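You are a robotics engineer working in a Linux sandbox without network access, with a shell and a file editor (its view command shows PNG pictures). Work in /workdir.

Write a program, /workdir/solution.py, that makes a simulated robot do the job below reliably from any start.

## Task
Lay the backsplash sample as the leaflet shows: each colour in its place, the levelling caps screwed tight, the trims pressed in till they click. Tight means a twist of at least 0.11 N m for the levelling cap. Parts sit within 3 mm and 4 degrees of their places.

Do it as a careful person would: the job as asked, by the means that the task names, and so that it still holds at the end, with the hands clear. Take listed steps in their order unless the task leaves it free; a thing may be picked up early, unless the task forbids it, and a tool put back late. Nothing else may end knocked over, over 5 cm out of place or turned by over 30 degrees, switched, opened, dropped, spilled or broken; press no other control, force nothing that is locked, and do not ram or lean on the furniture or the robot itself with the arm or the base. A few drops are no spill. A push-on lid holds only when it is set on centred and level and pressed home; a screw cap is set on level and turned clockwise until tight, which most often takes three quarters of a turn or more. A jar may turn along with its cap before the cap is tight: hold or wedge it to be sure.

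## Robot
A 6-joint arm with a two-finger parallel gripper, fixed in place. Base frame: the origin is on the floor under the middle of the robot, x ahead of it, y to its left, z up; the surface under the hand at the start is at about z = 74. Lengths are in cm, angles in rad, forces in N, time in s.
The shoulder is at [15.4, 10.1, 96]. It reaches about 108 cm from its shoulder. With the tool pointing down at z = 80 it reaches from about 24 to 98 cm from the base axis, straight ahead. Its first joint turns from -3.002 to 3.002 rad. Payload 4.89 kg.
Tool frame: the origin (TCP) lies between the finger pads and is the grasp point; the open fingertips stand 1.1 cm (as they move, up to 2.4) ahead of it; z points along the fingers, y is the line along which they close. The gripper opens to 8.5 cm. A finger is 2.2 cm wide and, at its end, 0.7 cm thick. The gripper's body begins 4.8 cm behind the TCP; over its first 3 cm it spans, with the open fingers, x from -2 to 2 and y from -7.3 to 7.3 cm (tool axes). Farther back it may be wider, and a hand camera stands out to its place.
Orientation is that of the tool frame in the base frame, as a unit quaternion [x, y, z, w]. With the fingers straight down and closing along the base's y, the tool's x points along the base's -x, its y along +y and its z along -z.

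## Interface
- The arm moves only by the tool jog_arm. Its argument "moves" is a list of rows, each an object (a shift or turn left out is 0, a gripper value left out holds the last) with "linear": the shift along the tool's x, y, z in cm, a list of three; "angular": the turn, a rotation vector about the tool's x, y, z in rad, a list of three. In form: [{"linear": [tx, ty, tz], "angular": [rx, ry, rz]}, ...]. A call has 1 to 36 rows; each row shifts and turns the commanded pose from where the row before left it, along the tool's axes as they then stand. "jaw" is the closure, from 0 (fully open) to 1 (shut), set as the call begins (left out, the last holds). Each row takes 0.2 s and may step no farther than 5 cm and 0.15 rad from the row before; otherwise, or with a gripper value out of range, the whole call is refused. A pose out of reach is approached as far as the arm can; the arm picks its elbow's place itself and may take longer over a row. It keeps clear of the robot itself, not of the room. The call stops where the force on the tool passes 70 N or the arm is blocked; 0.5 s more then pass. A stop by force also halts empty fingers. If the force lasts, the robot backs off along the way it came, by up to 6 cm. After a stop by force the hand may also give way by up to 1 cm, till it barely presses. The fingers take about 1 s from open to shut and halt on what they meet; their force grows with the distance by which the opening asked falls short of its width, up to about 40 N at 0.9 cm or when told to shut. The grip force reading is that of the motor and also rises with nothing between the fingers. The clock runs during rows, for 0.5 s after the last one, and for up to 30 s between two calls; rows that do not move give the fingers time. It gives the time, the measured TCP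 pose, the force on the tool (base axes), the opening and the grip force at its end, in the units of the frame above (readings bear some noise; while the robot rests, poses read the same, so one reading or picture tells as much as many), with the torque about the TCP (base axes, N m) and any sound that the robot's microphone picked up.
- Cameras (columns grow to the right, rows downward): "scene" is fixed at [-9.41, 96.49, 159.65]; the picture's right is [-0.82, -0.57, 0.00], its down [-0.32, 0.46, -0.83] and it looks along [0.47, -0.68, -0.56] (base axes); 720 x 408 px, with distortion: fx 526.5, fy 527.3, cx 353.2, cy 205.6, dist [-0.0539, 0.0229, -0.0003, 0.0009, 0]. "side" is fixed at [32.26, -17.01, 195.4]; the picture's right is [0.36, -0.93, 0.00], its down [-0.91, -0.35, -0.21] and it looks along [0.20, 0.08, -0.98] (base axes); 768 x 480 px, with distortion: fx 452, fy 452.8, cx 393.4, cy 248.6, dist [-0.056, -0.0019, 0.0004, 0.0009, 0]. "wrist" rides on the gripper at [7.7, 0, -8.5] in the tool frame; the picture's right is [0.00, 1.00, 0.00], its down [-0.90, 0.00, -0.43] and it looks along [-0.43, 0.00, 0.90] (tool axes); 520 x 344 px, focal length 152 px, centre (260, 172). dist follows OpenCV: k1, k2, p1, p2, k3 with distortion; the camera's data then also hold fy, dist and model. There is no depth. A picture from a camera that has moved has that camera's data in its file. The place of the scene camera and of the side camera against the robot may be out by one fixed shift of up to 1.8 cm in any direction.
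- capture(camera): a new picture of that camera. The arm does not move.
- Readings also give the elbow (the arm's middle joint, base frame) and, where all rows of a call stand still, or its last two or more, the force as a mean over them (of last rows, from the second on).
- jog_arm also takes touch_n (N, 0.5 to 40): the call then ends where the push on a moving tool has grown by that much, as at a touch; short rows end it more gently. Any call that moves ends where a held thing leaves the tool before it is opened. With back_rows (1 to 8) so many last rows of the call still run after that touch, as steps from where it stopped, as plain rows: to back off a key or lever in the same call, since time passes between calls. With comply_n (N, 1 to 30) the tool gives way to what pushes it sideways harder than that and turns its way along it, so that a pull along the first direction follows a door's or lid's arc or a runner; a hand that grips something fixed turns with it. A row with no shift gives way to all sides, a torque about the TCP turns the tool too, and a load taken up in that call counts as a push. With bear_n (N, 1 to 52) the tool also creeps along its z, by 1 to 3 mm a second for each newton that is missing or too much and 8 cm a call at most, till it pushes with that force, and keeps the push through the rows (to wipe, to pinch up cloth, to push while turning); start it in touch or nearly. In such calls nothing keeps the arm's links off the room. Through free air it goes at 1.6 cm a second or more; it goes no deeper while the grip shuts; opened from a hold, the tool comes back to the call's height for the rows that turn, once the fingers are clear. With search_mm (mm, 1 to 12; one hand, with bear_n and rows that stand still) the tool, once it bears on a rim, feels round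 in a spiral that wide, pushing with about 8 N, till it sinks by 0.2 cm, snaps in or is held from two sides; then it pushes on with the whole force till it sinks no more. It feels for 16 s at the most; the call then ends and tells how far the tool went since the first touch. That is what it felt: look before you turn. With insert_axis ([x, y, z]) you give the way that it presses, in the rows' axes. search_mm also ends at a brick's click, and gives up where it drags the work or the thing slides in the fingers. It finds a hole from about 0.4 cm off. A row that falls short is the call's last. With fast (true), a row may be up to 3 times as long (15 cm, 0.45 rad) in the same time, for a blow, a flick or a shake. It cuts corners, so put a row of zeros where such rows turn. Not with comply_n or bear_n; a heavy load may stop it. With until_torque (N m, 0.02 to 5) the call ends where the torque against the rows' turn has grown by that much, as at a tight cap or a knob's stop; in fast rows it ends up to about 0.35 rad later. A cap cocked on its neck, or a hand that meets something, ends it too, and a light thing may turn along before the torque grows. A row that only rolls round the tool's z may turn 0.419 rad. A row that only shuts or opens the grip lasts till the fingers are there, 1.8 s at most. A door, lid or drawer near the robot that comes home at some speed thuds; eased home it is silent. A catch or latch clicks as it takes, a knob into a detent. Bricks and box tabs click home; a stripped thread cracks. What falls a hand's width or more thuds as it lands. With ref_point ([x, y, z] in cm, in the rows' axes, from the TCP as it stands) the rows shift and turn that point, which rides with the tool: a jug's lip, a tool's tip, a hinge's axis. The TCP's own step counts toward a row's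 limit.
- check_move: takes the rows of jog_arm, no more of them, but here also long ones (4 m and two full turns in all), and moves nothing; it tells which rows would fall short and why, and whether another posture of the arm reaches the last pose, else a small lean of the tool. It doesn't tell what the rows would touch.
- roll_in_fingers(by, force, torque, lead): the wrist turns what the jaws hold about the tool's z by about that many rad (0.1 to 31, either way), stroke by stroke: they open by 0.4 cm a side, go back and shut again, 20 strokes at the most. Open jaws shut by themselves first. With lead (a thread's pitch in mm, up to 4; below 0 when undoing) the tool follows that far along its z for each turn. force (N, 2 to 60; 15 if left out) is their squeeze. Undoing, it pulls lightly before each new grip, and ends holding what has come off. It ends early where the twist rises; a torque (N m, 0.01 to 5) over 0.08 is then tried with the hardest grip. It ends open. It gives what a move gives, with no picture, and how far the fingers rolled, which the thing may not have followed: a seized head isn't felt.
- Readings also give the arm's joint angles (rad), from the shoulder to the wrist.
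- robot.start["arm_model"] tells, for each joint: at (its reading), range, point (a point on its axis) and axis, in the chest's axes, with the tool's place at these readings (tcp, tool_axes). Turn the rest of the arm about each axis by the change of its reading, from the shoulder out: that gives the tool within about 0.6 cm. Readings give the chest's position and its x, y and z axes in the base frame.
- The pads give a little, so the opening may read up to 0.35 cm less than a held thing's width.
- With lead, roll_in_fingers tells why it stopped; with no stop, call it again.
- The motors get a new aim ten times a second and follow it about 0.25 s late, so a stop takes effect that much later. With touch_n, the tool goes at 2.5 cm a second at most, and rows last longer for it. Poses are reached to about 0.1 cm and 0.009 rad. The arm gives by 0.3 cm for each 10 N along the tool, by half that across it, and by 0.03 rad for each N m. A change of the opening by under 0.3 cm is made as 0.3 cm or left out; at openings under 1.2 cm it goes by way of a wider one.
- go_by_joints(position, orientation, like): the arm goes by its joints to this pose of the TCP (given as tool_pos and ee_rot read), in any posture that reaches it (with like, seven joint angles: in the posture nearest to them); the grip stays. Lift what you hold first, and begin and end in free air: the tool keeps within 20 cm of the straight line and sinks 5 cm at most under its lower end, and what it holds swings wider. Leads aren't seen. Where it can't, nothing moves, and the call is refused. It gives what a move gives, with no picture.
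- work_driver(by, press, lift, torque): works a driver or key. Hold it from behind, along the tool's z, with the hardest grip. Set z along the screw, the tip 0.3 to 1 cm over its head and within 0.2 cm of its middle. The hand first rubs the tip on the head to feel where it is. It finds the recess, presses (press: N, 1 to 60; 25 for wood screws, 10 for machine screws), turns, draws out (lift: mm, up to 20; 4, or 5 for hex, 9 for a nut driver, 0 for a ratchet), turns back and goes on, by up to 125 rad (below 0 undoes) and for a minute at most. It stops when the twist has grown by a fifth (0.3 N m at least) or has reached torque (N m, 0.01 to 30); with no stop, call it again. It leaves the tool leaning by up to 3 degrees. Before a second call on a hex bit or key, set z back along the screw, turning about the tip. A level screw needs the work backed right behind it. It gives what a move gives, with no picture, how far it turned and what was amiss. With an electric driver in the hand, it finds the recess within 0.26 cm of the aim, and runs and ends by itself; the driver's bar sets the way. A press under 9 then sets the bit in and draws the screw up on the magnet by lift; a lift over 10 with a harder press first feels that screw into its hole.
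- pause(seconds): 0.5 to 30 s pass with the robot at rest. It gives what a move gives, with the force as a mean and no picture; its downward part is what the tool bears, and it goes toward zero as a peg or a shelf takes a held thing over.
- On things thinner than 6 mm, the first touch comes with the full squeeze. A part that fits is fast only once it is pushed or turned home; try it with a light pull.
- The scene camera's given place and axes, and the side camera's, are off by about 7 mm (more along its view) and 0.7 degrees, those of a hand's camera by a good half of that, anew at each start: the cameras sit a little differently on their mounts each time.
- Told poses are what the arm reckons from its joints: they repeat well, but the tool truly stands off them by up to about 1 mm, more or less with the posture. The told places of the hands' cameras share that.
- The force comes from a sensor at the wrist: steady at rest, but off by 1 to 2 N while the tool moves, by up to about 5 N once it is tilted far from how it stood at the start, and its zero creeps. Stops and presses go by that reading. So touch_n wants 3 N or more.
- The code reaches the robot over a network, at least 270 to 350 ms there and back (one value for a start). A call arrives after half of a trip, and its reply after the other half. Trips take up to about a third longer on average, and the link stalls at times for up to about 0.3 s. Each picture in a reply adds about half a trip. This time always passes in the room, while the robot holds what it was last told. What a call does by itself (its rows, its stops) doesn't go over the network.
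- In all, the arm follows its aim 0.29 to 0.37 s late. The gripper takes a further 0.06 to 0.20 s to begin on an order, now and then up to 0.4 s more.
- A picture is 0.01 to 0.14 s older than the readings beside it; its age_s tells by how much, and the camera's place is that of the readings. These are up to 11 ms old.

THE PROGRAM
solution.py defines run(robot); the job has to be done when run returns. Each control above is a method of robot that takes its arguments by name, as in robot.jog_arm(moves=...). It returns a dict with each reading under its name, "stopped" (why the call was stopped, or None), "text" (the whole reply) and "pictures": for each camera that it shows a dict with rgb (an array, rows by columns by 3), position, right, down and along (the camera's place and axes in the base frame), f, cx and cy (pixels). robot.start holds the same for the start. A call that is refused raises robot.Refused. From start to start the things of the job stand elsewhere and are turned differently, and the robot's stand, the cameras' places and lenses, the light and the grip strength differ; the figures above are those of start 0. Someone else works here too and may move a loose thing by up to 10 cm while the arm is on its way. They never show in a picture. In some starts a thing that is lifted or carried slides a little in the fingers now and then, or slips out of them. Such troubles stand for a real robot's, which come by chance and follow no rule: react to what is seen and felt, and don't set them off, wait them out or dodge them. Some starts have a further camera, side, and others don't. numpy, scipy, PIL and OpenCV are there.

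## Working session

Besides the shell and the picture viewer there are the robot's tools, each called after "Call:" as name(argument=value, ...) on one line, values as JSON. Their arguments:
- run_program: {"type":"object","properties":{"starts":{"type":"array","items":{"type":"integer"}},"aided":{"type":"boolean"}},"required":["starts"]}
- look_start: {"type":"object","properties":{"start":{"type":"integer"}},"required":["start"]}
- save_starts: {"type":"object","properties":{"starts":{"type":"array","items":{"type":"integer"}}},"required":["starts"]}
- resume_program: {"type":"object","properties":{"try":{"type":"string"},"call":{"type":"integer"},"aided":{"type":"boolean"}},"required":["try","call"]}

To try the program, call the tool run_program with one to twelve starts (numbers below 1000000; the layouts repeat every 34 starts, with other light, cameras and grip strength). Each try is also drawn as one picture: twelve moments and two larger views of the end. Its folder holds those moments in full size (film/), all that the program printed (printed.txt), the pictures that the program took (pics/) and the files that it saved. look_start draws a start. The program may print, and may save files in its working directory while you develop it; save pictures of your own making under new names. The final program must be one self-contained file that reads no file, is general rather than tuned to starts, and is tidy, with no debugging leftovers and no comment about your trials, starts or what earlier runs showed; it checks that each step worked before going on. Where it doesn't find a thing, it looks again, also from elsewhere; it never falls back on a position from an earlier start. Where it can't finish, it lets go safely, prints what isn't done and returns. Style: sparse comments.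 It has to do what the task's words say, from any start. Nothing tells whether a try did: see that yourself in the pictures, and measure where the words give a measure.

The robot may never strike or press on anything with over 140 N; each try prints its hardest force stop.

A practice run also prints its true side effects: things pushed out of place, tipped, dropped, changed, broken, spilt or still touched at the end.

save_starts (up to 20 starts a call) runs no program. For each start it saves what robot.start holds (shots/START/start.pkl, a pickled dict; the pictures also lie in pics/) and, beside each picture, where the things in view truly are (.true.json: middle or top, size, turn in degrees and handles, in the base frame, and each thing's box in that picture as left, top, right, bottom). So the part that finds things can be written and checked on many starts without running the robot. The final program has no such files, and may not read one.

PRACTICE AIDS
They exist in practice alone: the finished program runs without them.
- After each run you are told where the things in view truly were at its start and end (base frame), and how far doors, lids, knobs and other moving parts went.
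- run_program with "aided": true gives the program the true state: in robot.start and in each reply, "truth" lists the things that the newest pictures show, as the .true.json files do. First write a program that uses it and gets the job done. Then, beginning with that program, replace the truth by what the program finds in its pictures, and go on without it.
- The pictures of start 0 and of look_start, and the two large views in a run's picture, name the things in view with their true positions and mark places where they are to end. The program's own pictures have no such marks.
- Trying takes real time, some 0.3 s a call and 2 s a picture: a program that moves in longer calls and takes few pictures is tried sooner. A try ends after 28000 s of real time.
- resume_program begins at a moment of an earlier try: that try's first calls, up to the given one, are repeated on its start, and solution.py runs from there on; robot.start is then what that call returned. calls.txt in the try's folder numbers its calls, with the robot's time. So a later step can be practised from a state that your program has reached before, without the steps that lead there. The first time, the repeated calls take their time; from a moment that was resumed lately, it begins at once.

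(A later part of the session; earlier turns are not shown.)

Call:
run_program(starts=[2,9,21,25,28,30], aided=true)

```text
start 2: the program crashed; ended at 80 s after 34 calls; force stops 0; side effects: none; picture: runs/024_start2/film.png
truly, at the start (base frame, cm): backsplash tile middle [15.9, 84.5, 74.5], turned 13.0 degrees; backsplash tile middle [30.4, 72.9, 74.5], turned 171.0 degrees; backsplash tile middle [40.5, 84.7, 74.5], turned -26.0 degrees; backsplash tile middle [66.3, 19.6, 74.5], turned 27.0 degrees; backsplash tile middle [24.5, 64.3, 74.5], turned 122.0 degrees; backsplash tile middle [-0.3, 53.6, 74.5], turned 58.0 degrees; backsplash tile middle [15.7, 58.4, 74.5], turned 144.0 degrees; backsplash tile middle [38.3, 23.2, 74.5], turned -108.0 degrees; backsplash tile middle [66.4, 6.7, 74.5], turned 36.0 degrees; levelling cap middle [84.4, 36.9, 75.3], turned 5.0 degrees; levelling cap middle [82.1, 29.4, 75.3], turned 100.0 degrees; levelling cap middle [57.2, 24.7, 75.3], turned 32.0 degrees; levelling cap middle [85.3, 15.7, 75.3], turned 154.0 degrees; long trim middle [55.8, 58.6, 75.2], turned -38.0 degrees; short trim middle [71.1, 30.8, 75.2], turned 43.0 degrees; short trim middle [80.2, 41.4, 74.7], turned -55.0 degrees
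truly, at the end (base frame, cm): backsplash tile middle [15.9, 84.5, 74.5], turned 13.0 degrees; backsplash tile middle [30.4, 72.9, 74.5], turned 171.0 degrees; backsplash tile middle [40.5, 84.7, 74.5], turned -26.0 degrees; backsplash tile middle [66.3, 19.6, 74.5], turned 27.0 degrees; backsplash tile middle [24.5, 64.3, 74.5], turned 122.0 degrees; backsplash tile middle [-0.3, 53.6, 74.5], turned 58.0 degrees; backsplash tile middle [15.7, 58.4, 74.5], turned 144.0 degrees; backsplash tile middle [38.3, 23.2, 74.5], turned -108.0 degrees; backsplash tile middle [66.4, 6.7, 74.5], turned 36.0 degrees; levelling cap middle [84.4, 36.9, 75.3], turned 5.0 degrees; levelling cap middle [82.1, 29.4, 75.3], turned 100.0 degrees; levelling cap middle [57.2, 24.7, 75.3], turned 32.0 degrees; levelling cap middle [85.3, 15.7, 75.3], turned 154.0 degrees; long trim middle [55.8, 58.6, 75.2], turned -38.0 degrees; short trim middle [71.1, 30.8, 75.2], turned 43.0 degrees; short trim middle [80.2, 41.4, 74.7], turned -55.0 degrees
Traceback (most recent call last):
  File "solution.py", line 1818, in run
    job.attempt(*left[0][1:])
    ~~~~~~~~~~~^^^^^^^^^^^^^^
  File "solution.py", line 1792, in attempt
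    return step(*arguments)
  File "solution.py", line 1619, in lay_rows
    self.check_tiles()
    ~~~~~~~~~~~~~~~~^^
  File "solution.py", line 1573, in check_tiles
    views = [self.track_board()]
             ~~~~~~~~~~~~~~~~^^
  File "solution.py", line 1212, in track_board
    board, agree = fits[fits[1][1] > fits[0][1] + 0.1]
                   ~~~~^^^^^^^^^^^^^^^^^^^^^^^^^^^^^^^
TypeError: list indices must be integers or slices, not numpy.bool

start 9: the program crashed; ended at 77 s after 34 calls; force stops 0; side effects: none; picture: runs/024_start9/film.png
truly, at the start (base frame, cm): backsplash tile middle [67.5, 55.0, 74.5], turned 70.0 degrees; backsplash tile middle [46.4, 26.6, 74.5], turned 174.0 degrees; backsplash tile middle [85.6, 36.2, 74.5], turned 95.0 degrees; backsplash tile middle [53.0, -27.0, 74.5], turned -17.0 degrees; backsplash tile middle [45.4, 38.9, 74.5], turned -45.0 degrees; backsplash tile middle [40.7, 51.0, 74.5], turned 3.0 degrees; backsplash tile middle [78.6, 49.2, 74.5], turned 135.0 degrees; backsplash tile middle [59.7, -16.3, 74.5], turned -46.0 degrees; backsplash tile middle [55.0, -44.2, 74.5], turned 123.0 degrees; levelling cap middle [66.0, -33.8, 75.3], turned 4.0 degrees; levelling cap middle [75.6, -35.4, 75.3], turned 92.0 degrees; levelling cap middle [66.8, -45.2, 75.3], turned 173.0 degrees; levelling cap middle [36.0, -2.0, 75.3], turned -123.0 degrees; long trim middle [76.5, 16.2, 75.2], turned -88.0 degrees; short trim middle [72.1, -21.6, 75.2], turned 4.0 degrees; short trim middle [80.9, -11.9, 74.7], turned -1.0 degrees
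truly, at the end (base frame, cm): backsplash tile middle [67.5, 55.0, 74.5], turned 70.0 degrees; backsplash tile middle [46.4, 26.6, 74.5], turned 174.0 degrees; backsplash tile middle [85.6, 36.2, 74.5], turned 95.0 degrees; backsplash tile middle [53.0, -27.0, 74.5], turned -17.0 degrees; backsplash tile middle [45.4, 38.9, 74.5], turned -45.0 degrees; backsplash tile middle [40.7, 51.0, 74.5], turned 3.0 degrees; backsplash tile middle [78.6, 49.2, 74.5], turned 135.0 degrees; backsplash tile middle [59.7, -16.3, 74.5], turned -46.0 degrees; backsplash tile middle [55.0, -44.2, 74.5], turned 123.0 degrees; levelling cap middle [66.0, -33.8, 75.3], turned 4.0 degrees; levelling cap middle [75.6, -35.4, 75.3], turned 92.0 degrees; levelling cap middle [66.8, -45.2, 75.3], turned 173.0 degrees; levelling cap middle [36.0, -2.0, 75.3], turned -123.0 degrees; long trim middle [76.5, 16.2, 75.2], turned -88.0 degrees; short trim middle [72.1, -21.6, 75.2], turned 4.0 degrees; short trim middle [80.9, -11.9, 74.7], turned -1.0 degrees
Traceback (most recent call last):
  File "solution.py", line 1818, in run
    job.attempt(*left[0][1:])
    ~~~~~~~~~~~^^^^^^^^^^^^^^
  File "solution.py", line 1792, in attempt
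    return step(*arguments)
  File "solution.py", line 1619, in lay_rows
    self.check_tiles()
    ~~~~~~~~~~~~~~~~^^
  File "solution.py", line 1573, in check_tiles
    views = [self.track_board()]
             ~~~~~~~~~~~~~~~~^^
  File "solution.py", line 1212, in track_board
    board, agree = fits[fits[1][1] > fits[0][1] + 0.1]
                   ~~~~^^^^^^^^^^^^^^^^^^^^^^^^^^^^^^^
TypeError: list indices must be integers or slices, not numpy.bool

start 21: the program crashed; ended at 78 s after 34 calls; force stops 0; side effects: none; picture: runs/024_start21/film.png
truly, at the start (base frame, cm): backsplash tile middle [51.5, 47.6, 74.5], turned -62.0 degrees; backsplash tile middle [80.9, 34.7, 74.5], turned 1.0 degrees; backsplash tile middle [66.9, 35.2, 74.5], turned 28.0 degrees; backsplash tile middle [55.0, -22.9, 74.5], turned 4.0 degrees; backsplash tile middle [46.2, 33.2, 74.5], turned 175.0 degrees; backsplash tile middle [63.5, 54.1, 74.5], turned -118.0 degrees; backsplash tile middle [83.8, 45.5, 74.5], turned 165.0 degrees; backsplash tile middle [45.6, -13.7, 74.5], turned 161.0 degrees; backsplash tile middle [67.8, -32.4, 74.5], turned -92.0 degrees; levelling cap middle [92.0, -20.0, 75.3], turned 118.0 degrees; levelling cap middle [78.3, 10.1, 75.3], turned -27.0 degrees; levelling cap middle [58.1, -42.4, 75.3], turned 60.0 degrees; levelling cap middle [70.9, -48.2, 75.3], turned -38.0 degrees; long trim middle [83.8, 1.3, 75.2], turned 90.0 degrees; short trim middle [73.5, -21.2, 75.2], turned -7.0 degrees; short trim middle [80.7, -19.5, 75.2], turned 0.0 degrees
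truly, at the end (base frame, cm): backsplash tile middle [51.5, 47.6, 74.5], turned -62.0 degrees; backsplash tile middle [80.9, 34.7, 74.5], turned 1.0 degrees; backsplash tile middle [66.9, 35.2, 74.5], turned 28.0 degrees; backsplash tile middle [55.0, -22.9, 74.5], turned 4.0 degrees; backsplash tile middle [46.2, 33.2, 74.5], turned 175.0 degrees; backsplash tile middle [63.5, 54.1, 74.5], turned -118.0 degrees; backsplash tile middle [83.8, 45.5, 74.5], turned 165.0 degrees; backsplash tile middle [45.6, -13.7, 74.5], turned 161.0 degrees; backsplash tile middle [67.8, -32.4, 74.5], turned -92.0 degrees; levelling cap middle [92.0, -20.0, 75.3], turned 118.0 degrees; levelling cap middle [78.3, 10.1, 75.3], turned -27.0 degrees; levelling cap middle [58.1, -42.4, 75.3], turned 60.0 degrees; levelling cap middle [70.9, -48.2, 75.3], turned -38.0 degrees; long trim middle [83.8, 1.3, 75.2], turned 90.0 degrees; short trim middle [73.5, -21.2, 75.2], turned -7.0 degrees; short trim middle [80.7, -19.5, 75.2], turned 0.0 degrees
Traceback (most recent call last):
  File "solution.py", line 1818, in run
    job.attempt(*left[0][1:])
    ~~~~~~~~~~~^^^^^^^^^^^^^^
  File "solution.py", line 1792, in attempt
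    return step(*arguments)
  File "solution.py", line 1619, in lay_rows
    self.check_tiles()
    ~~~~~~~~~~~~~~~~^^
  File "solution.py", line 1573, in check_tiles
    views = [self.track_board()]
             ~~~~~~~~~~~~~~~~^^
  File "solution.py", line 1212, in track_board
    board, agree = fits[fits[1][1] > fits[0][1] + 0.1]
                   ~~~~^^^^^^^^^^^^^^^^^^^^^^^^^^^^^^^
TypeError: list indices must be integers or slices, not numpy.bool

start 25: the program crashed; ended at 80 s after 34 calls; force stops 0; side effects: none; picture: runs/024_start25/film.png
truly, at the start (base frame, cm): backsplash tile middle [19.9, 69.0, 74.5], turned 38.0 degrees; backsplash tile middle [35.4, 77.9, 74.5], turned -6.0 degrees; backsplash tile middle [31.4, 89.4, 74.5], turned -148.0 degrees; backsplash tile middle [90.2, 18.0, 74.5], turned 56.0 degrees; backsplash tile middle [16.9, 46.2, 74.5], turned 73.0 degrees; backsplash tile middle [4.1, 65.1, 74.5], turned 63.0 degrees; backsplash tile middle [8.8, 87.1, 74.5], turned 150.0 degrees; backsplash tile middle [61.7, 14.0, 74.5], turned -119.0 degrees; backsplash tile middle [72.7, 12.8, 74.5], turned 50.0 degrees; levelling cap middle [65.2, 23.9, 75.3], turned -37.0 degrees; levelling cap middle [48.0, 17.3, 75.3], turned -146.0 degrees; levelling cap middle [87.3, 38.5, 75.3], turned 64.0 degrees; levelling cap middle [66.4, -2.7, 75.3], turned 166.0 degrees; long trim middle [50.2, 58.2, 75.2], turned -47.0 degrees; short trim middle [70.0, 29.6, 75.2], turned 36.0 degrees; short trim middle [71.9, 37.4, 75.2], turned 53.0 degrees
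truly, at the end (base frame, cm): backsplash tile middle [19.9, 69.0, 74.5], turned 38.0 degrees; backsplash tile middle [35.4, 77.9, 74.5], turned -6.0 degrees; backsplash tile middle [31.4, 89.4, 74.5], turned -148.0 degrees; backsplash tile middle [90.2, 18.0, 74.5], turned 56.0 degrees; backsplash tile middle [16.9, 46.2, 74.5], turned 73.0 degrees; backsplash tile middle [4.1, 65.1, 74.5], turned 63.0 degrees; backsplash tile middle [8.8, 87.1, 74.5], turned 150.0 degrees; backsplash tile middle [61.7, 14.0, 74.5], turned -119.0 degrees; backsplash tile middle [72.7, 12.8, 74.5], turned 50.0 degrees; levelling cap middle [65.2, 23.9, 75.3], turned -37.0 degrees; levelling cap middle [48.0, 17.3, 75.3], turned -146.0 degrees; levelling cap middle [87.3, 38.5, 75.3], turned 64.0 degrees; levelling cap middle [66.4, -2.7, 75.3], turned 166.0 degrees; long trim middle [50.2, 58.2, 75.2], turned -47.0 degrees; short trim middle [70.0, 29.6, 75.2], turned 36.0 degrees; short trim middle [71.9, 37.4, 75.2], turned 53.0 degrees
Traceback (most recent call last):
  File "solution.py", line 1818, in run
    job.attempt(*left[0][1:])
    ~~~~~~~~~~~^^^^^^^^^^^^^^
  File "solution.py", line 1792, in attempt
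    return step(*arguments)
  File "solution.py", line 1619, in lay_rows
    self.check_tiles()
    ~~~~~~~~~~~~~~~~^^
  File "solution.py", line 1573, in check_tiles
    views = [self.track_board()]
             ~~~~~~~~~~~~~~~~^^
  File "solution.py", line 1212, in track_board
    board, agree = fits[fits[1][1] > fits[0][1] + 0.1]
                   ~~~~^^^^^^^^^^^^^^^^^^^^^^^^^^^^^^^
TypeError: list indices must be integers or slices, not numpy.bool

start 28: the program crashed; ended at 73 s after 34 calls; force stops 0; side effects: none; picture: runs/024_start28/film.png
truly, at the start (base frame, cm): backsplash tile middle [51.1, 55.0, 74.5], turned -137.0 degrees; backsplash tile middle [77.3, 47.6, 74.5], turned 17.0 degrees; backsplash tile middle [78.2, 73.6, 74.5], turned -147.0 degrees; backsplash tile middle [92.9, -10.7, 74.5], turned -58.0 degrees; backsplash tile middle [63.6, 46.6, 74.5], turned 11.0 degrees; backsplash tile middle [54.3, 71.2, 74.5], turned -37.0 degrees; backsplash tile middle [68.2, 61.3, 74.5], turned 45.0 degrees; backsplash tile middle [52.1, -5.7, 74.5], turned 139.0 degrees; backsplash tile middle [82.5, -24.9, 74.5], turned 176.0 degrees; levelling cap middle [42.0, 19.6, 75.3], turned 39.0 degrees; levelling cap middle [61.4, -14.0, 75.3], turned -16.0 degrees; levelling cap middle [68.7, -35.0, 75.3], turned 95.0 degrees; levelling cap middle [48.7, -20.5, 75.3], turned 143.0 degrees; long trim middle [77.9, 20.3, 75.2], turned -97.0 degrees; short trim middle [78.1, -12.8, 75.2], turned -30.0 degrees; short trim middle [59.6, -34.8, 74.7], turned 19.0 degrees
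truly, at the end (base frame, cm): backsplash tile middle [51.1, 55.0, 74.5], turned -137.0 degrees; backsplash tile middle [77.3, 47.6, 74.5], turned 17.0 degrees; backsplash tile middle [78.2, 73.6, 74.5], turned -147.0 degrees; backsplash tile middle [92.9, -10.7, 74.5], turned -58.0 degrees; backsplash tile middle [63.6, 46.6, 74.5], turned 11.0 degrees; backsplash tile middle [54.3, 71.2, 74.5], turned -37.0 degrees; backsplash tile middle [68.2, 61.3, 74.5], turned 45.0 degrees; backsplash tile middle [52.1, -5.7, 74.5], turned 139.0 degrees; backsplash tile middle [82.5, -24.9, 74.5], turned 176.0 degrees; levelling cap middle [42.0, 19.6, 75.3], turned 39.0 degrees; levelling cap middle [61.4, -14.0, 75.3], turned -16.0 degrees; levelling cap middle [68.7, -35.0, 75.3], turned 95.0 degrees; levelling cap middle [48.7, -20.5, 75.3], turned 143.0 degrees; long trim middle [77.9, 20.3, 75.2], turned -97.0 degrees; short trim middle [78.1, -12.8, 75.2], turned -30.0 degrees; short trim middle [59.6, -34.8, 74.7], turned 19.0 degrees
Traceback (most recent call last):
  File "solution.py", line 1818, in run
    job.attempt(*left[0][1:])
    ~~~~~~~~~~~^^^^^^^^^^^^^^
  File "solution.py", line 1792, in attempt
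    return step(*arguments)
  File "solution.py", line 1619, in lay_rows
    self.check_tiles()
    ~~~~~~~~~~~~~~~~^^
  File "solution.py", line 1573, in check_tiles
    views = [self.track_board()]
             ~~~~~~~~~~~~~~~~^^
  File "solution.py", line 1212, in track_board
    board, agree = fits[fits[1][1] > fits[0][1] + 0.1]
                   ~~~~^^^^^^^^^^^^^^^^^^^^^^^^^^^^^^^
TypeError: list indices must be integers or slices, not numpy.bool

start 30: the program crashed; ended at 74 s after 34 calls; force stops 0; side effects: none; picture: runs/024_start30/film.png
truly, at the start (base frame, cm): backsplash tile middle [74.7, 56.4, 74.5], turned 8.0 degrees; backsplash tile middle [68.6, 34.8, 74.5], turned 21.0 degrees; backsplash tile middle [52.2, 60.2, 74.5], turned -173.0 degrees; backsplash tile middle [57.6, -23.5, 74.5], turned -1.0 degrees; backsplash tile middle [44.6, 20.4, 74.5], turned 172.0 degrees; backsplash tile middle [54.7, 48.7, 74.5], turned 20.0 degrees; backsplash tile middle [89.1, 42.9, 74.5], turned 9.0 degrees; backsplash tile middle [58.1, -15.5, 74.5], turned -3.0 degrees; backsplash tile middle [42.7, -27.1, 74.5], turned 141.0 degrees; levelling cap middle [90.6, -13.2, 75.3], turned -92.0 degrees; levelling cap middle [44.0, -36.3, 75.3], turned 173.0 degrees; levelling cap middle [40.3, -2.2, 75.3], turned -80.0 degrees; levelling cap middle [60.4, -41.2, 75.3], turned -164.0 degrees; long trim middle [80.8, 2.9, 75.2], turned -82.0 degrees; short trim middle [76.6, -23.7, 75.2], turned -15.0 degrees; short trim middle [67.8, -24.8, 74.7], turned 164.0 degrees
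truly, at the end (base frame, cm): backsplash tile middle [74.7, 56.4, 74.5], turned 8.0 degrees; backsplash tile middle [68.6, 34.8, 74.5], turned 21.0 degrees; backsplash tile middle [52.2, 60.2, 74.5], turned -173.0 degrees; backsplash tile middle [57.6, -23.5, 74.5], turned -1.0 degrees; backsplash tile middle [44.6, 20.4, 74.5], turned 172.0 degrees; backsplash tile middle [54.7, 48.7, 74.5], turned 20.0 degrees; backsplash tile middle [89.1, 42.9, 74.5], turned 9.0 degrees; backsplash tile middle [58.1, -15.5, 74.5], turned -3.0 degrees; backsplash tile middle [42.7, -27.1, 74.5], turned 141.0 degrees; levelling cap middle [90.6, -13.2, 75.3], turned -92.0 degrees; levelling cap middle [44.0, -36.3, 75.3], turned 173.0 degrees; levelling cap middle [40.3, -2.2, 75.3], turned -80.0 degrees; levelling cap middle [60.4, -41.2, 75.3], turned -164.0 degrees; long trim middle [80.8, 2.9, 75.2], turned -82.0 degrees; short trim middle [76.6, -23.7, 75.2], turned -15.0 degrees; short trim middle [67.8, -24.8, 74.7], turned 164.0 degrees
Traceback (most recent call last):
  File "solution.py", line 1818, in run
    job.attempt(*left[0][1:])
    ~~~~~~~~~~~^^^^^^^^^^^^^^
  File "solution.py", line 1792, in attempt
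    return step(*arguments)
  File "solution.py", line 1619, in lay_rows
    self.check_tiles()
    ~~~~~~~~~~~~~~~~^^
  File "solution.py", line 1573, in check_tiles
    views = [self.track_board()]
             ~~~~~~~~~~~~~~~~^^
  File "solution.py", line 1212, in track_board
    board, agree = fits[fits[1][1] > fits[0][1] + 0.1]
                   ~~~~^^^^^^^^^^^^^^^^^^^^^^^^^^^^^^^
TypeError: list indices must be integers or slices, not numpy.bool
```

```bash
cd /workdir && wc -l src/*.py && grep -n "fits\[" src/*.py
```

```text
  117 src/a_head.py
  228 src/b_view.py
   98 src/c_arm.py
  362 src/d_parts.py
  279 src/e_room.py
  392 src/f_hand.py
  349 src/g_job.py
 1825 total
src/f_hand.py:128:            board, agree = fits[fits[1][1] > fits[0][1] + 0.1]
src/f_hand.py:129:            dbg("track", _r(self.board.local(board.p)[:2]), round(np.degrees(wrap(board.yaw - self.board.yaw)), 2), round(fits[0][1], 2), round(fits[1][1], 2))
```

```bash
cd /workdir && cat src/a_head.py src/b_view.py src/c_arm.py
```

```text
"""Lays the backsplash sample: tiles row by row, then the levelling caps, then the trims.

Lengths are in cm. The board frame has u to the right and v to the back, as seen
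from the counter side, and its origin in the middle of the tile field.
"""
from dataclasses import dataclass, replace
from itertools import product

import cv2
import numpy as np
from scipy.ndimage import gaussian_filter1d
from scipy.optimize import least_squares
from scipy.spatial.transform import Rotation

# The leaflet's rows in the order of its steps, each from left to right.
ROWS = ((0, ("white", "amber", "teal")),
        (1, ("teal", "white", "amber")),
        (-1, ("amber", "teal", "white")))
COLOURS = ("white", "amber", "teal")

TABLE_Z = 74.0
BOARD_H, POST_H, POST_R, CROSS_H = 2.0, 2.7, 0.35, 0.7
FACE_U, FACE_V, GROOVE, RIM, FRONT_V = 15.57, 8.07, 1.49, 1.21, -9.48
EDGE_U, BACK_V = FACE_U + GROOVE + RIM, FACE_V + GROOVE + RIM
PITCH_U, PITCH_V = 10.4, 5.4
TILE = np.array([10.0, 5.0, 1.0])
TRIM_W, TRIM_H, LONG, SHORT = 1.4, 2.5, 34.0, 16.0
CAP_H, CAP_R, FLANGE_R, FLANGE_H = 2.7, 1.25, 1.8, 0.35
LEAFLET = np.array([42.0, 19.5, 26.5])

MAX_OPENING, FINGER_HALF = 8.52, 1.08
UP = np.array([0.0, 0.0, 1.0])


class Failed(Exception):
    """A step did not work out."""


class Hopeless(Failed):
    """Trying the step again will not help."""


def rot(vector):
    return Rotation.from_rotvec(vector).as_matrix()


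def rotvec(matrix):
    return Rotation.from_matrix(matrix).as_rotvec()


def heading(angle):
    return np.array([np.cos(angle), np.sin(angle), 0.0])


def bearing(vector):
    return float(np.arctan2(vector[1], vector[0]))


def wrap(angle, period=2 * np.pi):
    return (angle + period / 2) % period - period / 2


def flat(vector):
    return float(np.hypot(vector[0], vector[1]))


def at_height(point, z):
    return np.array([point[0], point[1], z], float)


def upright(yaw):
    """Fingers down, with the hand camera looking towards yaw."""
    return rot(UP * yaw) @ np.diag([-1.0, 1.0, -1.0])


def leaning(yaw, lean, towards):
    """As upright, with the fingers swung out by lean in the direction towards."""
    return rot(lean * heading(towards - np.pi / 2)) @ upright(yaw)


def tip_ahead(opening):
    """How far the fingertips stand ahead of the TCP."""
    return float(np.interp(opening, [0, 1.7, 3.45, 5.05, 6.85, 8.52], [2.39, 2.41, 2.30, 2.11, 1.70, 1.10]))


@dataclass
class Pose:
    p: np.ndarray
    R: np.ndarray

    def __call__(self, points):
        return np.asarray(points, float) @ self.R.T + self.p

    def __matmul__(self, other):
        return Pose(self(other.p), self.R @ other.R)

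    def local(self, points):
        return (np.asarray(points, float) - self.p) @ self.R

    def inverse(self):
        return Pose(-self.R.T @ self.p, self.R.T)

    def nudged(self, step):
        """Shifted and turned in its own axes."""
        return Pose(self(step[:3]), self.R @ rot(step[3:6]))

    def shifted(self, vector):
        return Pose(self.p + vector, self.R)

    @property
    def yaw(self):
        return bearing(self.R[:, 0])


def level_pose(point, yaw):
    return Pose(np.array(point, float), rot(UP * yaw))


# ---------------------------------------------------------------- pictures

def camera_pose(picture):
    axes = np.array([picture["right"], picture["down"], picture["along"]], float).T
    return Pose(np.array(picture["position"], float), Rotation.from_matrix(axes).as_matrix())


def box_corners(low, high):
    return np.array([[x, y, z] for x in (low[0], high[0]) for y in (low[1], high[1]) for z in (low[2], high[2])])


class HandCamera:
    """The hand camera's mount and white balance, as told and as calibrated."""

    def __init__(self, start):
        chest = np.array(start["chest axes"], float).T
        axes = chest @ np.array(start["arm_model"]["tool_axes"], float).T
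        tool = Pose(np.array(start["tool_pos"], float), Rotation.from_matrix(axes).as_matrix())
        self.told_mount = tool.inverse() @ camera_pose(start["pictures"]["wrist"])
        self.correction = np.zeros(6)
        self.gains = np.ones(3, np.float32)


class View:
    def __init__(self, camera, picture, opening):
        self.camera, self.opening = camera, opening
        self.raw = np.asarray(picture["rgb"])
        self.told = camera_pose(picture)
        self.tool = self.told @ camera.told_mount.inverse()
        self.f, self.centre = picture["f"], np.array([picture["cx"], picture["cy"]], float)
        self.refresh()

    def refresh(self):
        self.eye = self.told.nudged(self.camera.correction)
        self.clear = self.beside_gripper()
        rgb = self.raw.astype(np.float32) * self.camera.gains
        self.rgb = rgb / np.float32(np.median(rgb[:len(rgb) * 3 // 5].mean(2)) + 1)

    def project(self, points, eye=None):
        q = (eye or self.eye).local(points)
        return self.f * q[..., :2] / np.maximum(q[..., 2:], 0.5) + self.centre

    def on_plane(self, pixels, z):
        pixels = np.asarray(pixels, float)
        rays = np.concatenate([(pixels - self.centre) / self.f, np.ones_like(pixels[..., :1])], -1) @ self.eye.R.T
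        return self.eye.p + rays * ((z - self.eye.p[2]) / np.minimum(rays[..., 2:], -0.02))

    def beside_gripper(self):
        half, tip = self.opening / 2, tip_ahead(self.opening)
        parts = [box_corners((-3.8, -3.8, -9), (3.8, 3.8, -6.4)), box_corners((-2.2, -1.6, -9), (2.2, 1.6, -4.8))]
        for side in (np.array([1, 1, 1]), np.array([1, -1, 1])):
            parts.append(side * box_corners((-1.1, half, tip - 4), (1.1, half + 1.2, tip)))
            joint = box_corners((-1.9, half, tip - 5.5), (1.9, half + 3.2, tip - 4.2))
            parts.append(side * np.vstack([joint, box_corners((-1.9, 0.5, -9.5), (1.9, 7, -8))]))
        return 1 - self.cover(map(self.tool, parts), 2 if self.camera.correction.any() else 10)

    def cover(self, bodies, margin=0):
        """A mask of the pixels on convex bodies, each given by its corners."""
        mask = np.zeros(self.raw.shape[:2], np.uint8)
        for corners in bodies:
            outline = np.clip(self.project(corners), -3000, 3000).round().astype(np.int32)
            cv2.fillConvexPoly(mask, cv2.convexHull(outline), 1)
        return cv2.dilate(mask, np.ones((2 * margin + 1,) * 2, np.uint8)) if margin else mask

    def sample(self, pixels, image=None):
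        pixels = np.asarray(pixels, np.float32)
        return cv2.remap(self.rgb if image is None else image, pixels[..., 0], pixels[..., 1],
                         cv2.INTER_CUBIC, borderMode=cv2.BORDER_REPLICATE)

    def shows(self, pixels):
        pixels = np.asarray(pixels, np.float32)
        grid = pixels.reshape(len(pixels), -1, 2)
        return cv2.remap(self.clear, grid[..., 0], grid[..., 1], cv2.INTER_NEAREST).reshape(pixels.shape[:-1]) > 0

    def plan(self, frame, half_u, half_v, step, image=None):
        """The picture laid out on the u-v plane of a frame, and where that is valid."""
        u, v = np.meshgrid(np.arange(-half_u, half_u + step / 2, step), np.arange(-half_v, half_v + step / 2, step))
        points = frame(np.dstack([u, v, 0 * u]))
        pixels = self.project(points)
        return self.sample(pixels, image), self.shows(pixels) & (self.eye.local(points)[..., 2] > 1)


def outline_points(segments, spacing):
    """Points along 3-D segments, with the direction of each."""
    points, directions = [], []
    for a, b in np.asarray(segments, float):
        length = np.linalg.norm(b - a)
        count = max(2, int(length / spacing))
        points.append(a + np.outer((np.arange(count) + 0.5) / count, b - a))
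        directions.append(np.tile((b - a) / length, (count, 1)))
    return np.vstack(points), np.vstack(directions)


def find_edges(view, points, directions, image, reach, least):
    """Where image falls most steeply across each model edge, going from its left to its right.

    Returns the mask of edges found, their pixels and their normals.
    """
    pixels = view.project(points)
    along = view.project(points + 0.05 * directions) - pixels
    along /= np.linalg.norm(along, axis=1, keepdims=True) + 1e-9
    normal = np.c_[-along[:, 1], along[:, 0]]
    steps = np.arange(-reach - 1.5, reach + 1.51, 0.25)
    line = pixels[:, None] + steps[None, :, None] * normal[:, None]
    profile = np.mean([view.sample(line + k * along[:, None], image) for k in (-1.2, 0, 1.2)], axis=0)
    fall = -4 * gaussian_filter1d(profile, 2.0, axis=1, order=1, mode="nearest")
    peak = (fall[:, 1:-1] >= fall[:, :-2]) & (fall[:, 1:-1] > fall[:, 2:]) & (np.abs(steps[1:-1]) <= reach)
    score = peak * fall[:, 1:-1] * np.exp(-0.5 * (steps[1:-1] / reach) ** 2)
    best, rows = score.argmax(1) + 1, np.arange(len(points))
    before, top, after = fall[rows, best - 1], fall[rows, best], fall[rows, best + 1]
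    offset = steps[best] + 0.125 * (before - after) / np.minimum(before - 2 * top + after, -1e-9)
    found = pixels + offset[:, None] * normal
    good = peak[rows, best - 1] & (top > least) & view.shows(found - 2 * normal) & view.shows(found + 2 * normal)
    return good, found, normal


def solve(residuals, start, spread, centre=None):
    """Robust least squares with a Gaussian prior of the given spread."""
    centre = np.zeros(len(start)) if centre is None else centre

    def cost(x):
        r = residuals(x) / 0.35
        return np.r_[0.35 * r * np.sqrt(np.log1p(r * r + 1e-12) / (r * r + 1e-12)), (x - centre) / spread]
    return least_squares(cost, start, x_scale=spread, max_nfev=25).x


# ---------------------------------------------------------------- the board

def board_outline(inner=True):
    """The top edges of the board, each with the grey surface on its left."""
    a, b, c, d = FACE_U, FACE_V, FACE_U + GROOVE, FACE_V + GROOVE
    edges = [((c, d), (c, -b)), ((-c, d), (c, d)), ((-c, -b), (-c, d)),
             ((EDGE_U, FRONT_V), (EDGE_U, BACK_V)), ((EDGE_U, BACK_V), (-EDGE_U, BACK_V)),
             ((-EDGE_U, BACK_V), (-EDGE_U, FRONT_V)), ((-EDGE_U, FRONT_V), (EDGE_U, FRONT_V))]
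    if inner:
        edges += [((a, -b), (a, b)), ((a, b), (-a, b)), ((-a, b), (-a, -b))]
    return outline_points([[(*p, 0), (*q, 0)] for p, q in edges], 0.8)


def greyness(view):
    """High on the board's grey, low on both the groove's wood and its dark walls."""
    return view.rgb.mean(2) - 1.1 * (view.rgb[..., 0] - view.rgb[..., 2])


def spot_board(view, z, near=None):
    """Matches a drawing of the board against the picture. Returns (score, pose)."""
    step = 0.5
    u, v = np.meshgrid(np.arange(-20, 20.1, step), np.arange(-12.5, 12.6, step))
    drawing = np.full(u.shape, 0.4, np.float32)
    drawing[(abs(u) < EDGE_U) & (v > FRONT_V) & (v < BACK_V)] = 0
    drawing[(abs(u) < FACE_U + GROOVE) & (v > -FACE_V) & (v < FACE_V + GROOVE)] = 0.9
    drawing[(abs(u) < FACE_U) & (v < FACE_V) & (v > FRONT_V)] = 0
    drawing = cv2.GaussianBlur(drawing, (0, 0), 0.8)
    if near is None:
        middle, half, yaws = view.on_plane(view.centre, z), 70, np.radians(np.arange(0, 360, 4))
    else:
        middle, half, yaws = near.p, 26, near.yaw + np.radians(np.arange(-5, 5.1, 0.5))
    best = (-1.0, None)
    for yaw in yaws:
        frame = level_pose(middle, yaw)
        rgb, valid = view.plan(frame, half, half, step)
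        if valid.sum() < drawing.size / 2:
            continue
        warmth = np.log(np.maximum(rgb[..., 0], 0.1) / np.maximum(rgb[..., 2], 0.1))
        usual = np.median(warmth[valid])
        warmth = np.where(valid, np.clip(warmth, usual - 0.35, usual + 0.45), usual).astype(np.float32)
        warmth += np.float32(0.01) * (np.indices(warmth.shape).sum(0) % 2).astype(np.float32)
        _, score, _, corner = cv2.minMaxLoc(cv2.matchTemplate(warmth, drawing, cv2.TM_CCOEFF_NORMED))
        if score > best[0]:
            best = (score, level_pose(frame([corner[0] * step - half + 20, corner[1] * step - half + 12.5, 0]), yaw))
    return best


def refind_board(view, board):
    """Matches the board's rim alone, as the rest may be covered, against the picture near a former place."""
    step = 0.25
    u, v = np.meshgrid(np.arange(-20, 20.1, step), np.arange(-12, 12.1, step))
    inside = np.minimum.reduce([EDGE_U - np.abs(u), BACK_V - v, v - FRONT_V])
    drawing = (np.sign(inside) * (np.abs(inside) < 1.0)).astype(np.float32)
    image, best = np.clip(greyness(view), 0, 1), (-np.inf, None)
    for yaw in board.yaw + np.radians(np.arange(-15, 15.1, 0.5)):
        frame = level_pose(board.p, yaw)
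        grey, valid = view.plan(frame, 26, 18, step, image)
        grey = np.where(valid, grey - np.median(grey[valid]), 0).astype(np.float32)
        _, score, _, corner = cv2.minMaxLoc(cv2.matchTemplate(grey, drawing - drawing.mean(), cv2.TM_CCORR))
        if score > best[0]:
            best = (score, level_pose(frame([corner[0] * step - 6, corner[1] * step - 6, 0]), yaw))
    return best[1]


def balance_white(view, board):
    rgb, valid = view.plan(board, 14, 7, 0.5)
    grey = np.median(rgb[valid], axis=0)
    view.camera.gains *= (grey.mean() / grey).astype(np.float32)


def fit_board(views, board, calibrate=False):
    """Moves the board onto its edges, and with calibrate the camera's mount too.

    Returns the board and the share of its edges that agree.
    """
    camera = views[0].camera
    points, directions = board_outline(inner=calibrate)
    x = np.r_[board.p[:2], board.yaw, board.p[2], camera.correction]
    spread = np.array([2, 2, 0.1, 0.1, 0.6, 0.6, 0.8, 0.01, 0.01, 0.01])[:None if calibrate else 3]
    start, fixed = x[:len(spread)], x[len(spread):]
    images = [greyness(view) for view in views]
    for tolerance in (1.1, 0.7, 0.4, 0.25, 0.2):
        matches, in_view = [], 0
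        for view, image in zip(views, images):
            view.eye = view.told.nudged(x[4:])
            reach = max(1.5, tolerance * view.f / np.linalg.norm(view.eye.p - board.p))
            matches.append(find_edges(view, board(points), directions @ board.R.T, image, reach, 0.03))
            in_view += view.shows(view.project(board(points))).sum()

        def residuals(values):
            y = np.r_[values, fixed]
            world = level_pose(y[[0, 1, 3]], y[2])(points)
            return np.concatenate([((view.project(world[good], view.told.nudged(y[4:])) - found[good])
                                    * normal[good]).sum(1) for view, (good, found, normal) in zip(views, matches)])
        x = np.r_[solve(residuals, x[:len(spread)], spread, start), fixed]
        board = level_pose(x[[0, 1, 3]], x[2])
    if calibrate:
        camera.correction = x[4:]
        for view in views:
            view.refresh()
    return board, (np.abs(residuals(x[:len(spread)])) < 0.6).sum() / max(in_view, 1)


# ---------------------------------------------------------------- the arm

STILL = {"linear": [0.0, 0.0, 0.0]}
PIVOT = np.array([6.0, 0.0, 0.0])


def radius(point):
    return flat(point - PIVOT)


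def azimuth(point):
    return bearing(point - PIVOT)


def natural_yaw(point):
    """The yaw at which the wrist is in the middle of its range."""
    return azimuth(point) - np.arcsin(min(12.7 / radius(point), 1.0))


def tool_yaw(pose):
    """The yaw of a tool pose, counted on from the middle of the wrist's range."""
    m = pose.R @ upright(0).T
    middle = natural_yaw(pose([0, 0, -24]))
    return middle + wrap(np.arctan2(m[1, 0] - m[0, 1], m[0, 0] + m[1, 1]) - middle)


class Arm:
    """Keeps track of the commanded pose (goal) beside the measured one (pose)."""

    def __init__(self, robot):
        self.robot = robot
        self.camera = HandCamera(robot.start)
        self.clicked = False
        self.read(robot.start)
        self.goal = self.pose

    def read(self, reply):
        self.reply, self.stopped = reply, reply.get("stopped")
        self.pose = Pose(np.array(reply["tool_pos"], float), Rotation.from_quat(reply["ee_rot"]).as_matrix())
        self.force, self.torque = np.array(reply["contact_force"], float), np.array(reply["ft_torque"], float)
        self.opening = float(reply["opening"])
        self.clicked |= any(word in str(reply.get("heard")) for word in ("snap", "click"))

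    def waypoints(self, targets, step, turn):
        poses = [self.goal]
        for target in targets:
            a = poses[-1]
            spin = rot(UP * (tool_yaw(target) - tool_yaw(a)))
            rest = rotvec(target.R @ (spin @ a.R).T)
            angle = abs(tool_yaw(target) - tool_yaw(a)) + np.linalg.norm(rest)
            count = int(np.ceil(max(np.linalg.norm(target.p - a.p) / step, angle / turn, 1e-6)))
            for k in np.arange(1, count + 1) / count:
                R = rot(k * rest) @ rot(UP * k * (tool_yaw(target) - tool_yaw(a))) @ a.R
                poses.append(Pose(a.p + k * (target.p - a.p), R))
        return poses

    def move(self, *targets, step=4.0, turn=0.14, settle=2, **options):
        """Goes through the poses. Returns why it was stopped, or None."""
        poses = self.waypoints(targets, step, turn)
        poses += [poses[-1]] * settle
        for first in range(0, len(poses) - 1, 36):
            part = poses[first:first + 37]
            rows = [{"linear": a.local(b.p).tolist(), "angular": rotvec(a.R.T @ b.R).tolist()}
                    for a, b in zip(part, part[1:])]
            self.read(self.robot.jog_arm(moves=rows, **options))
            self.goal = part[-1]
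            if self.stopped:
                self.goal = self.nearest_on(part)
                return self.stopped
        if settle >= 2 and np.linalg.norm(self.force) < 4:
            self.resync()
        return None

    def nearest_on(self, poses):
        fine = [Pose(a.p + k * (b.p - a.p), a.R @ rot(k * rotvec(a.R.T @ b.R)))
                for a, b in zip(poses, poses[1:]) for k in np.linspace(0, 1, 11)]
        best = min(fine, key=lambda q: np.linalg.norm(q.p - self.pose.p) + 10 * np.linalg.norm(q.R - self.pose.R))
        return best if np.linalg.norm(best.p - self.pose.p) < 0.6 else self.pose

    def resync(self):
        """Drops whatever lies between goal and pose beyond the arm's own scatter."""
        shift, twist = self.pose.p - self.goal.p, rotvec(self.pose.R @ self.goal.R.T)
        self.goal = Pose(self.pose.p - np.clip(shift, -0.06, 0.06), rot(-np.clip(twist, -0.005, 0.005)) @ self.pose.R)

    def wait(self, rows=3, **options):
        self.read(self.robot.jog_arm(moves=[STILL] * rows, **options))

    def grip(self, opening):
        self.wait(1, jaw=float(np.clip(1 - opening / MAX_OPENING, 0, 1)))

    def roll(self, **options):
        self.read(self.robot.roll_in_fingers(**options))
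        self.goal = self.pose

    def look(self):
        return View(self.camera, self.robot.capture(camera="wrist")["pictures"]["wrist"], self.opening)
```

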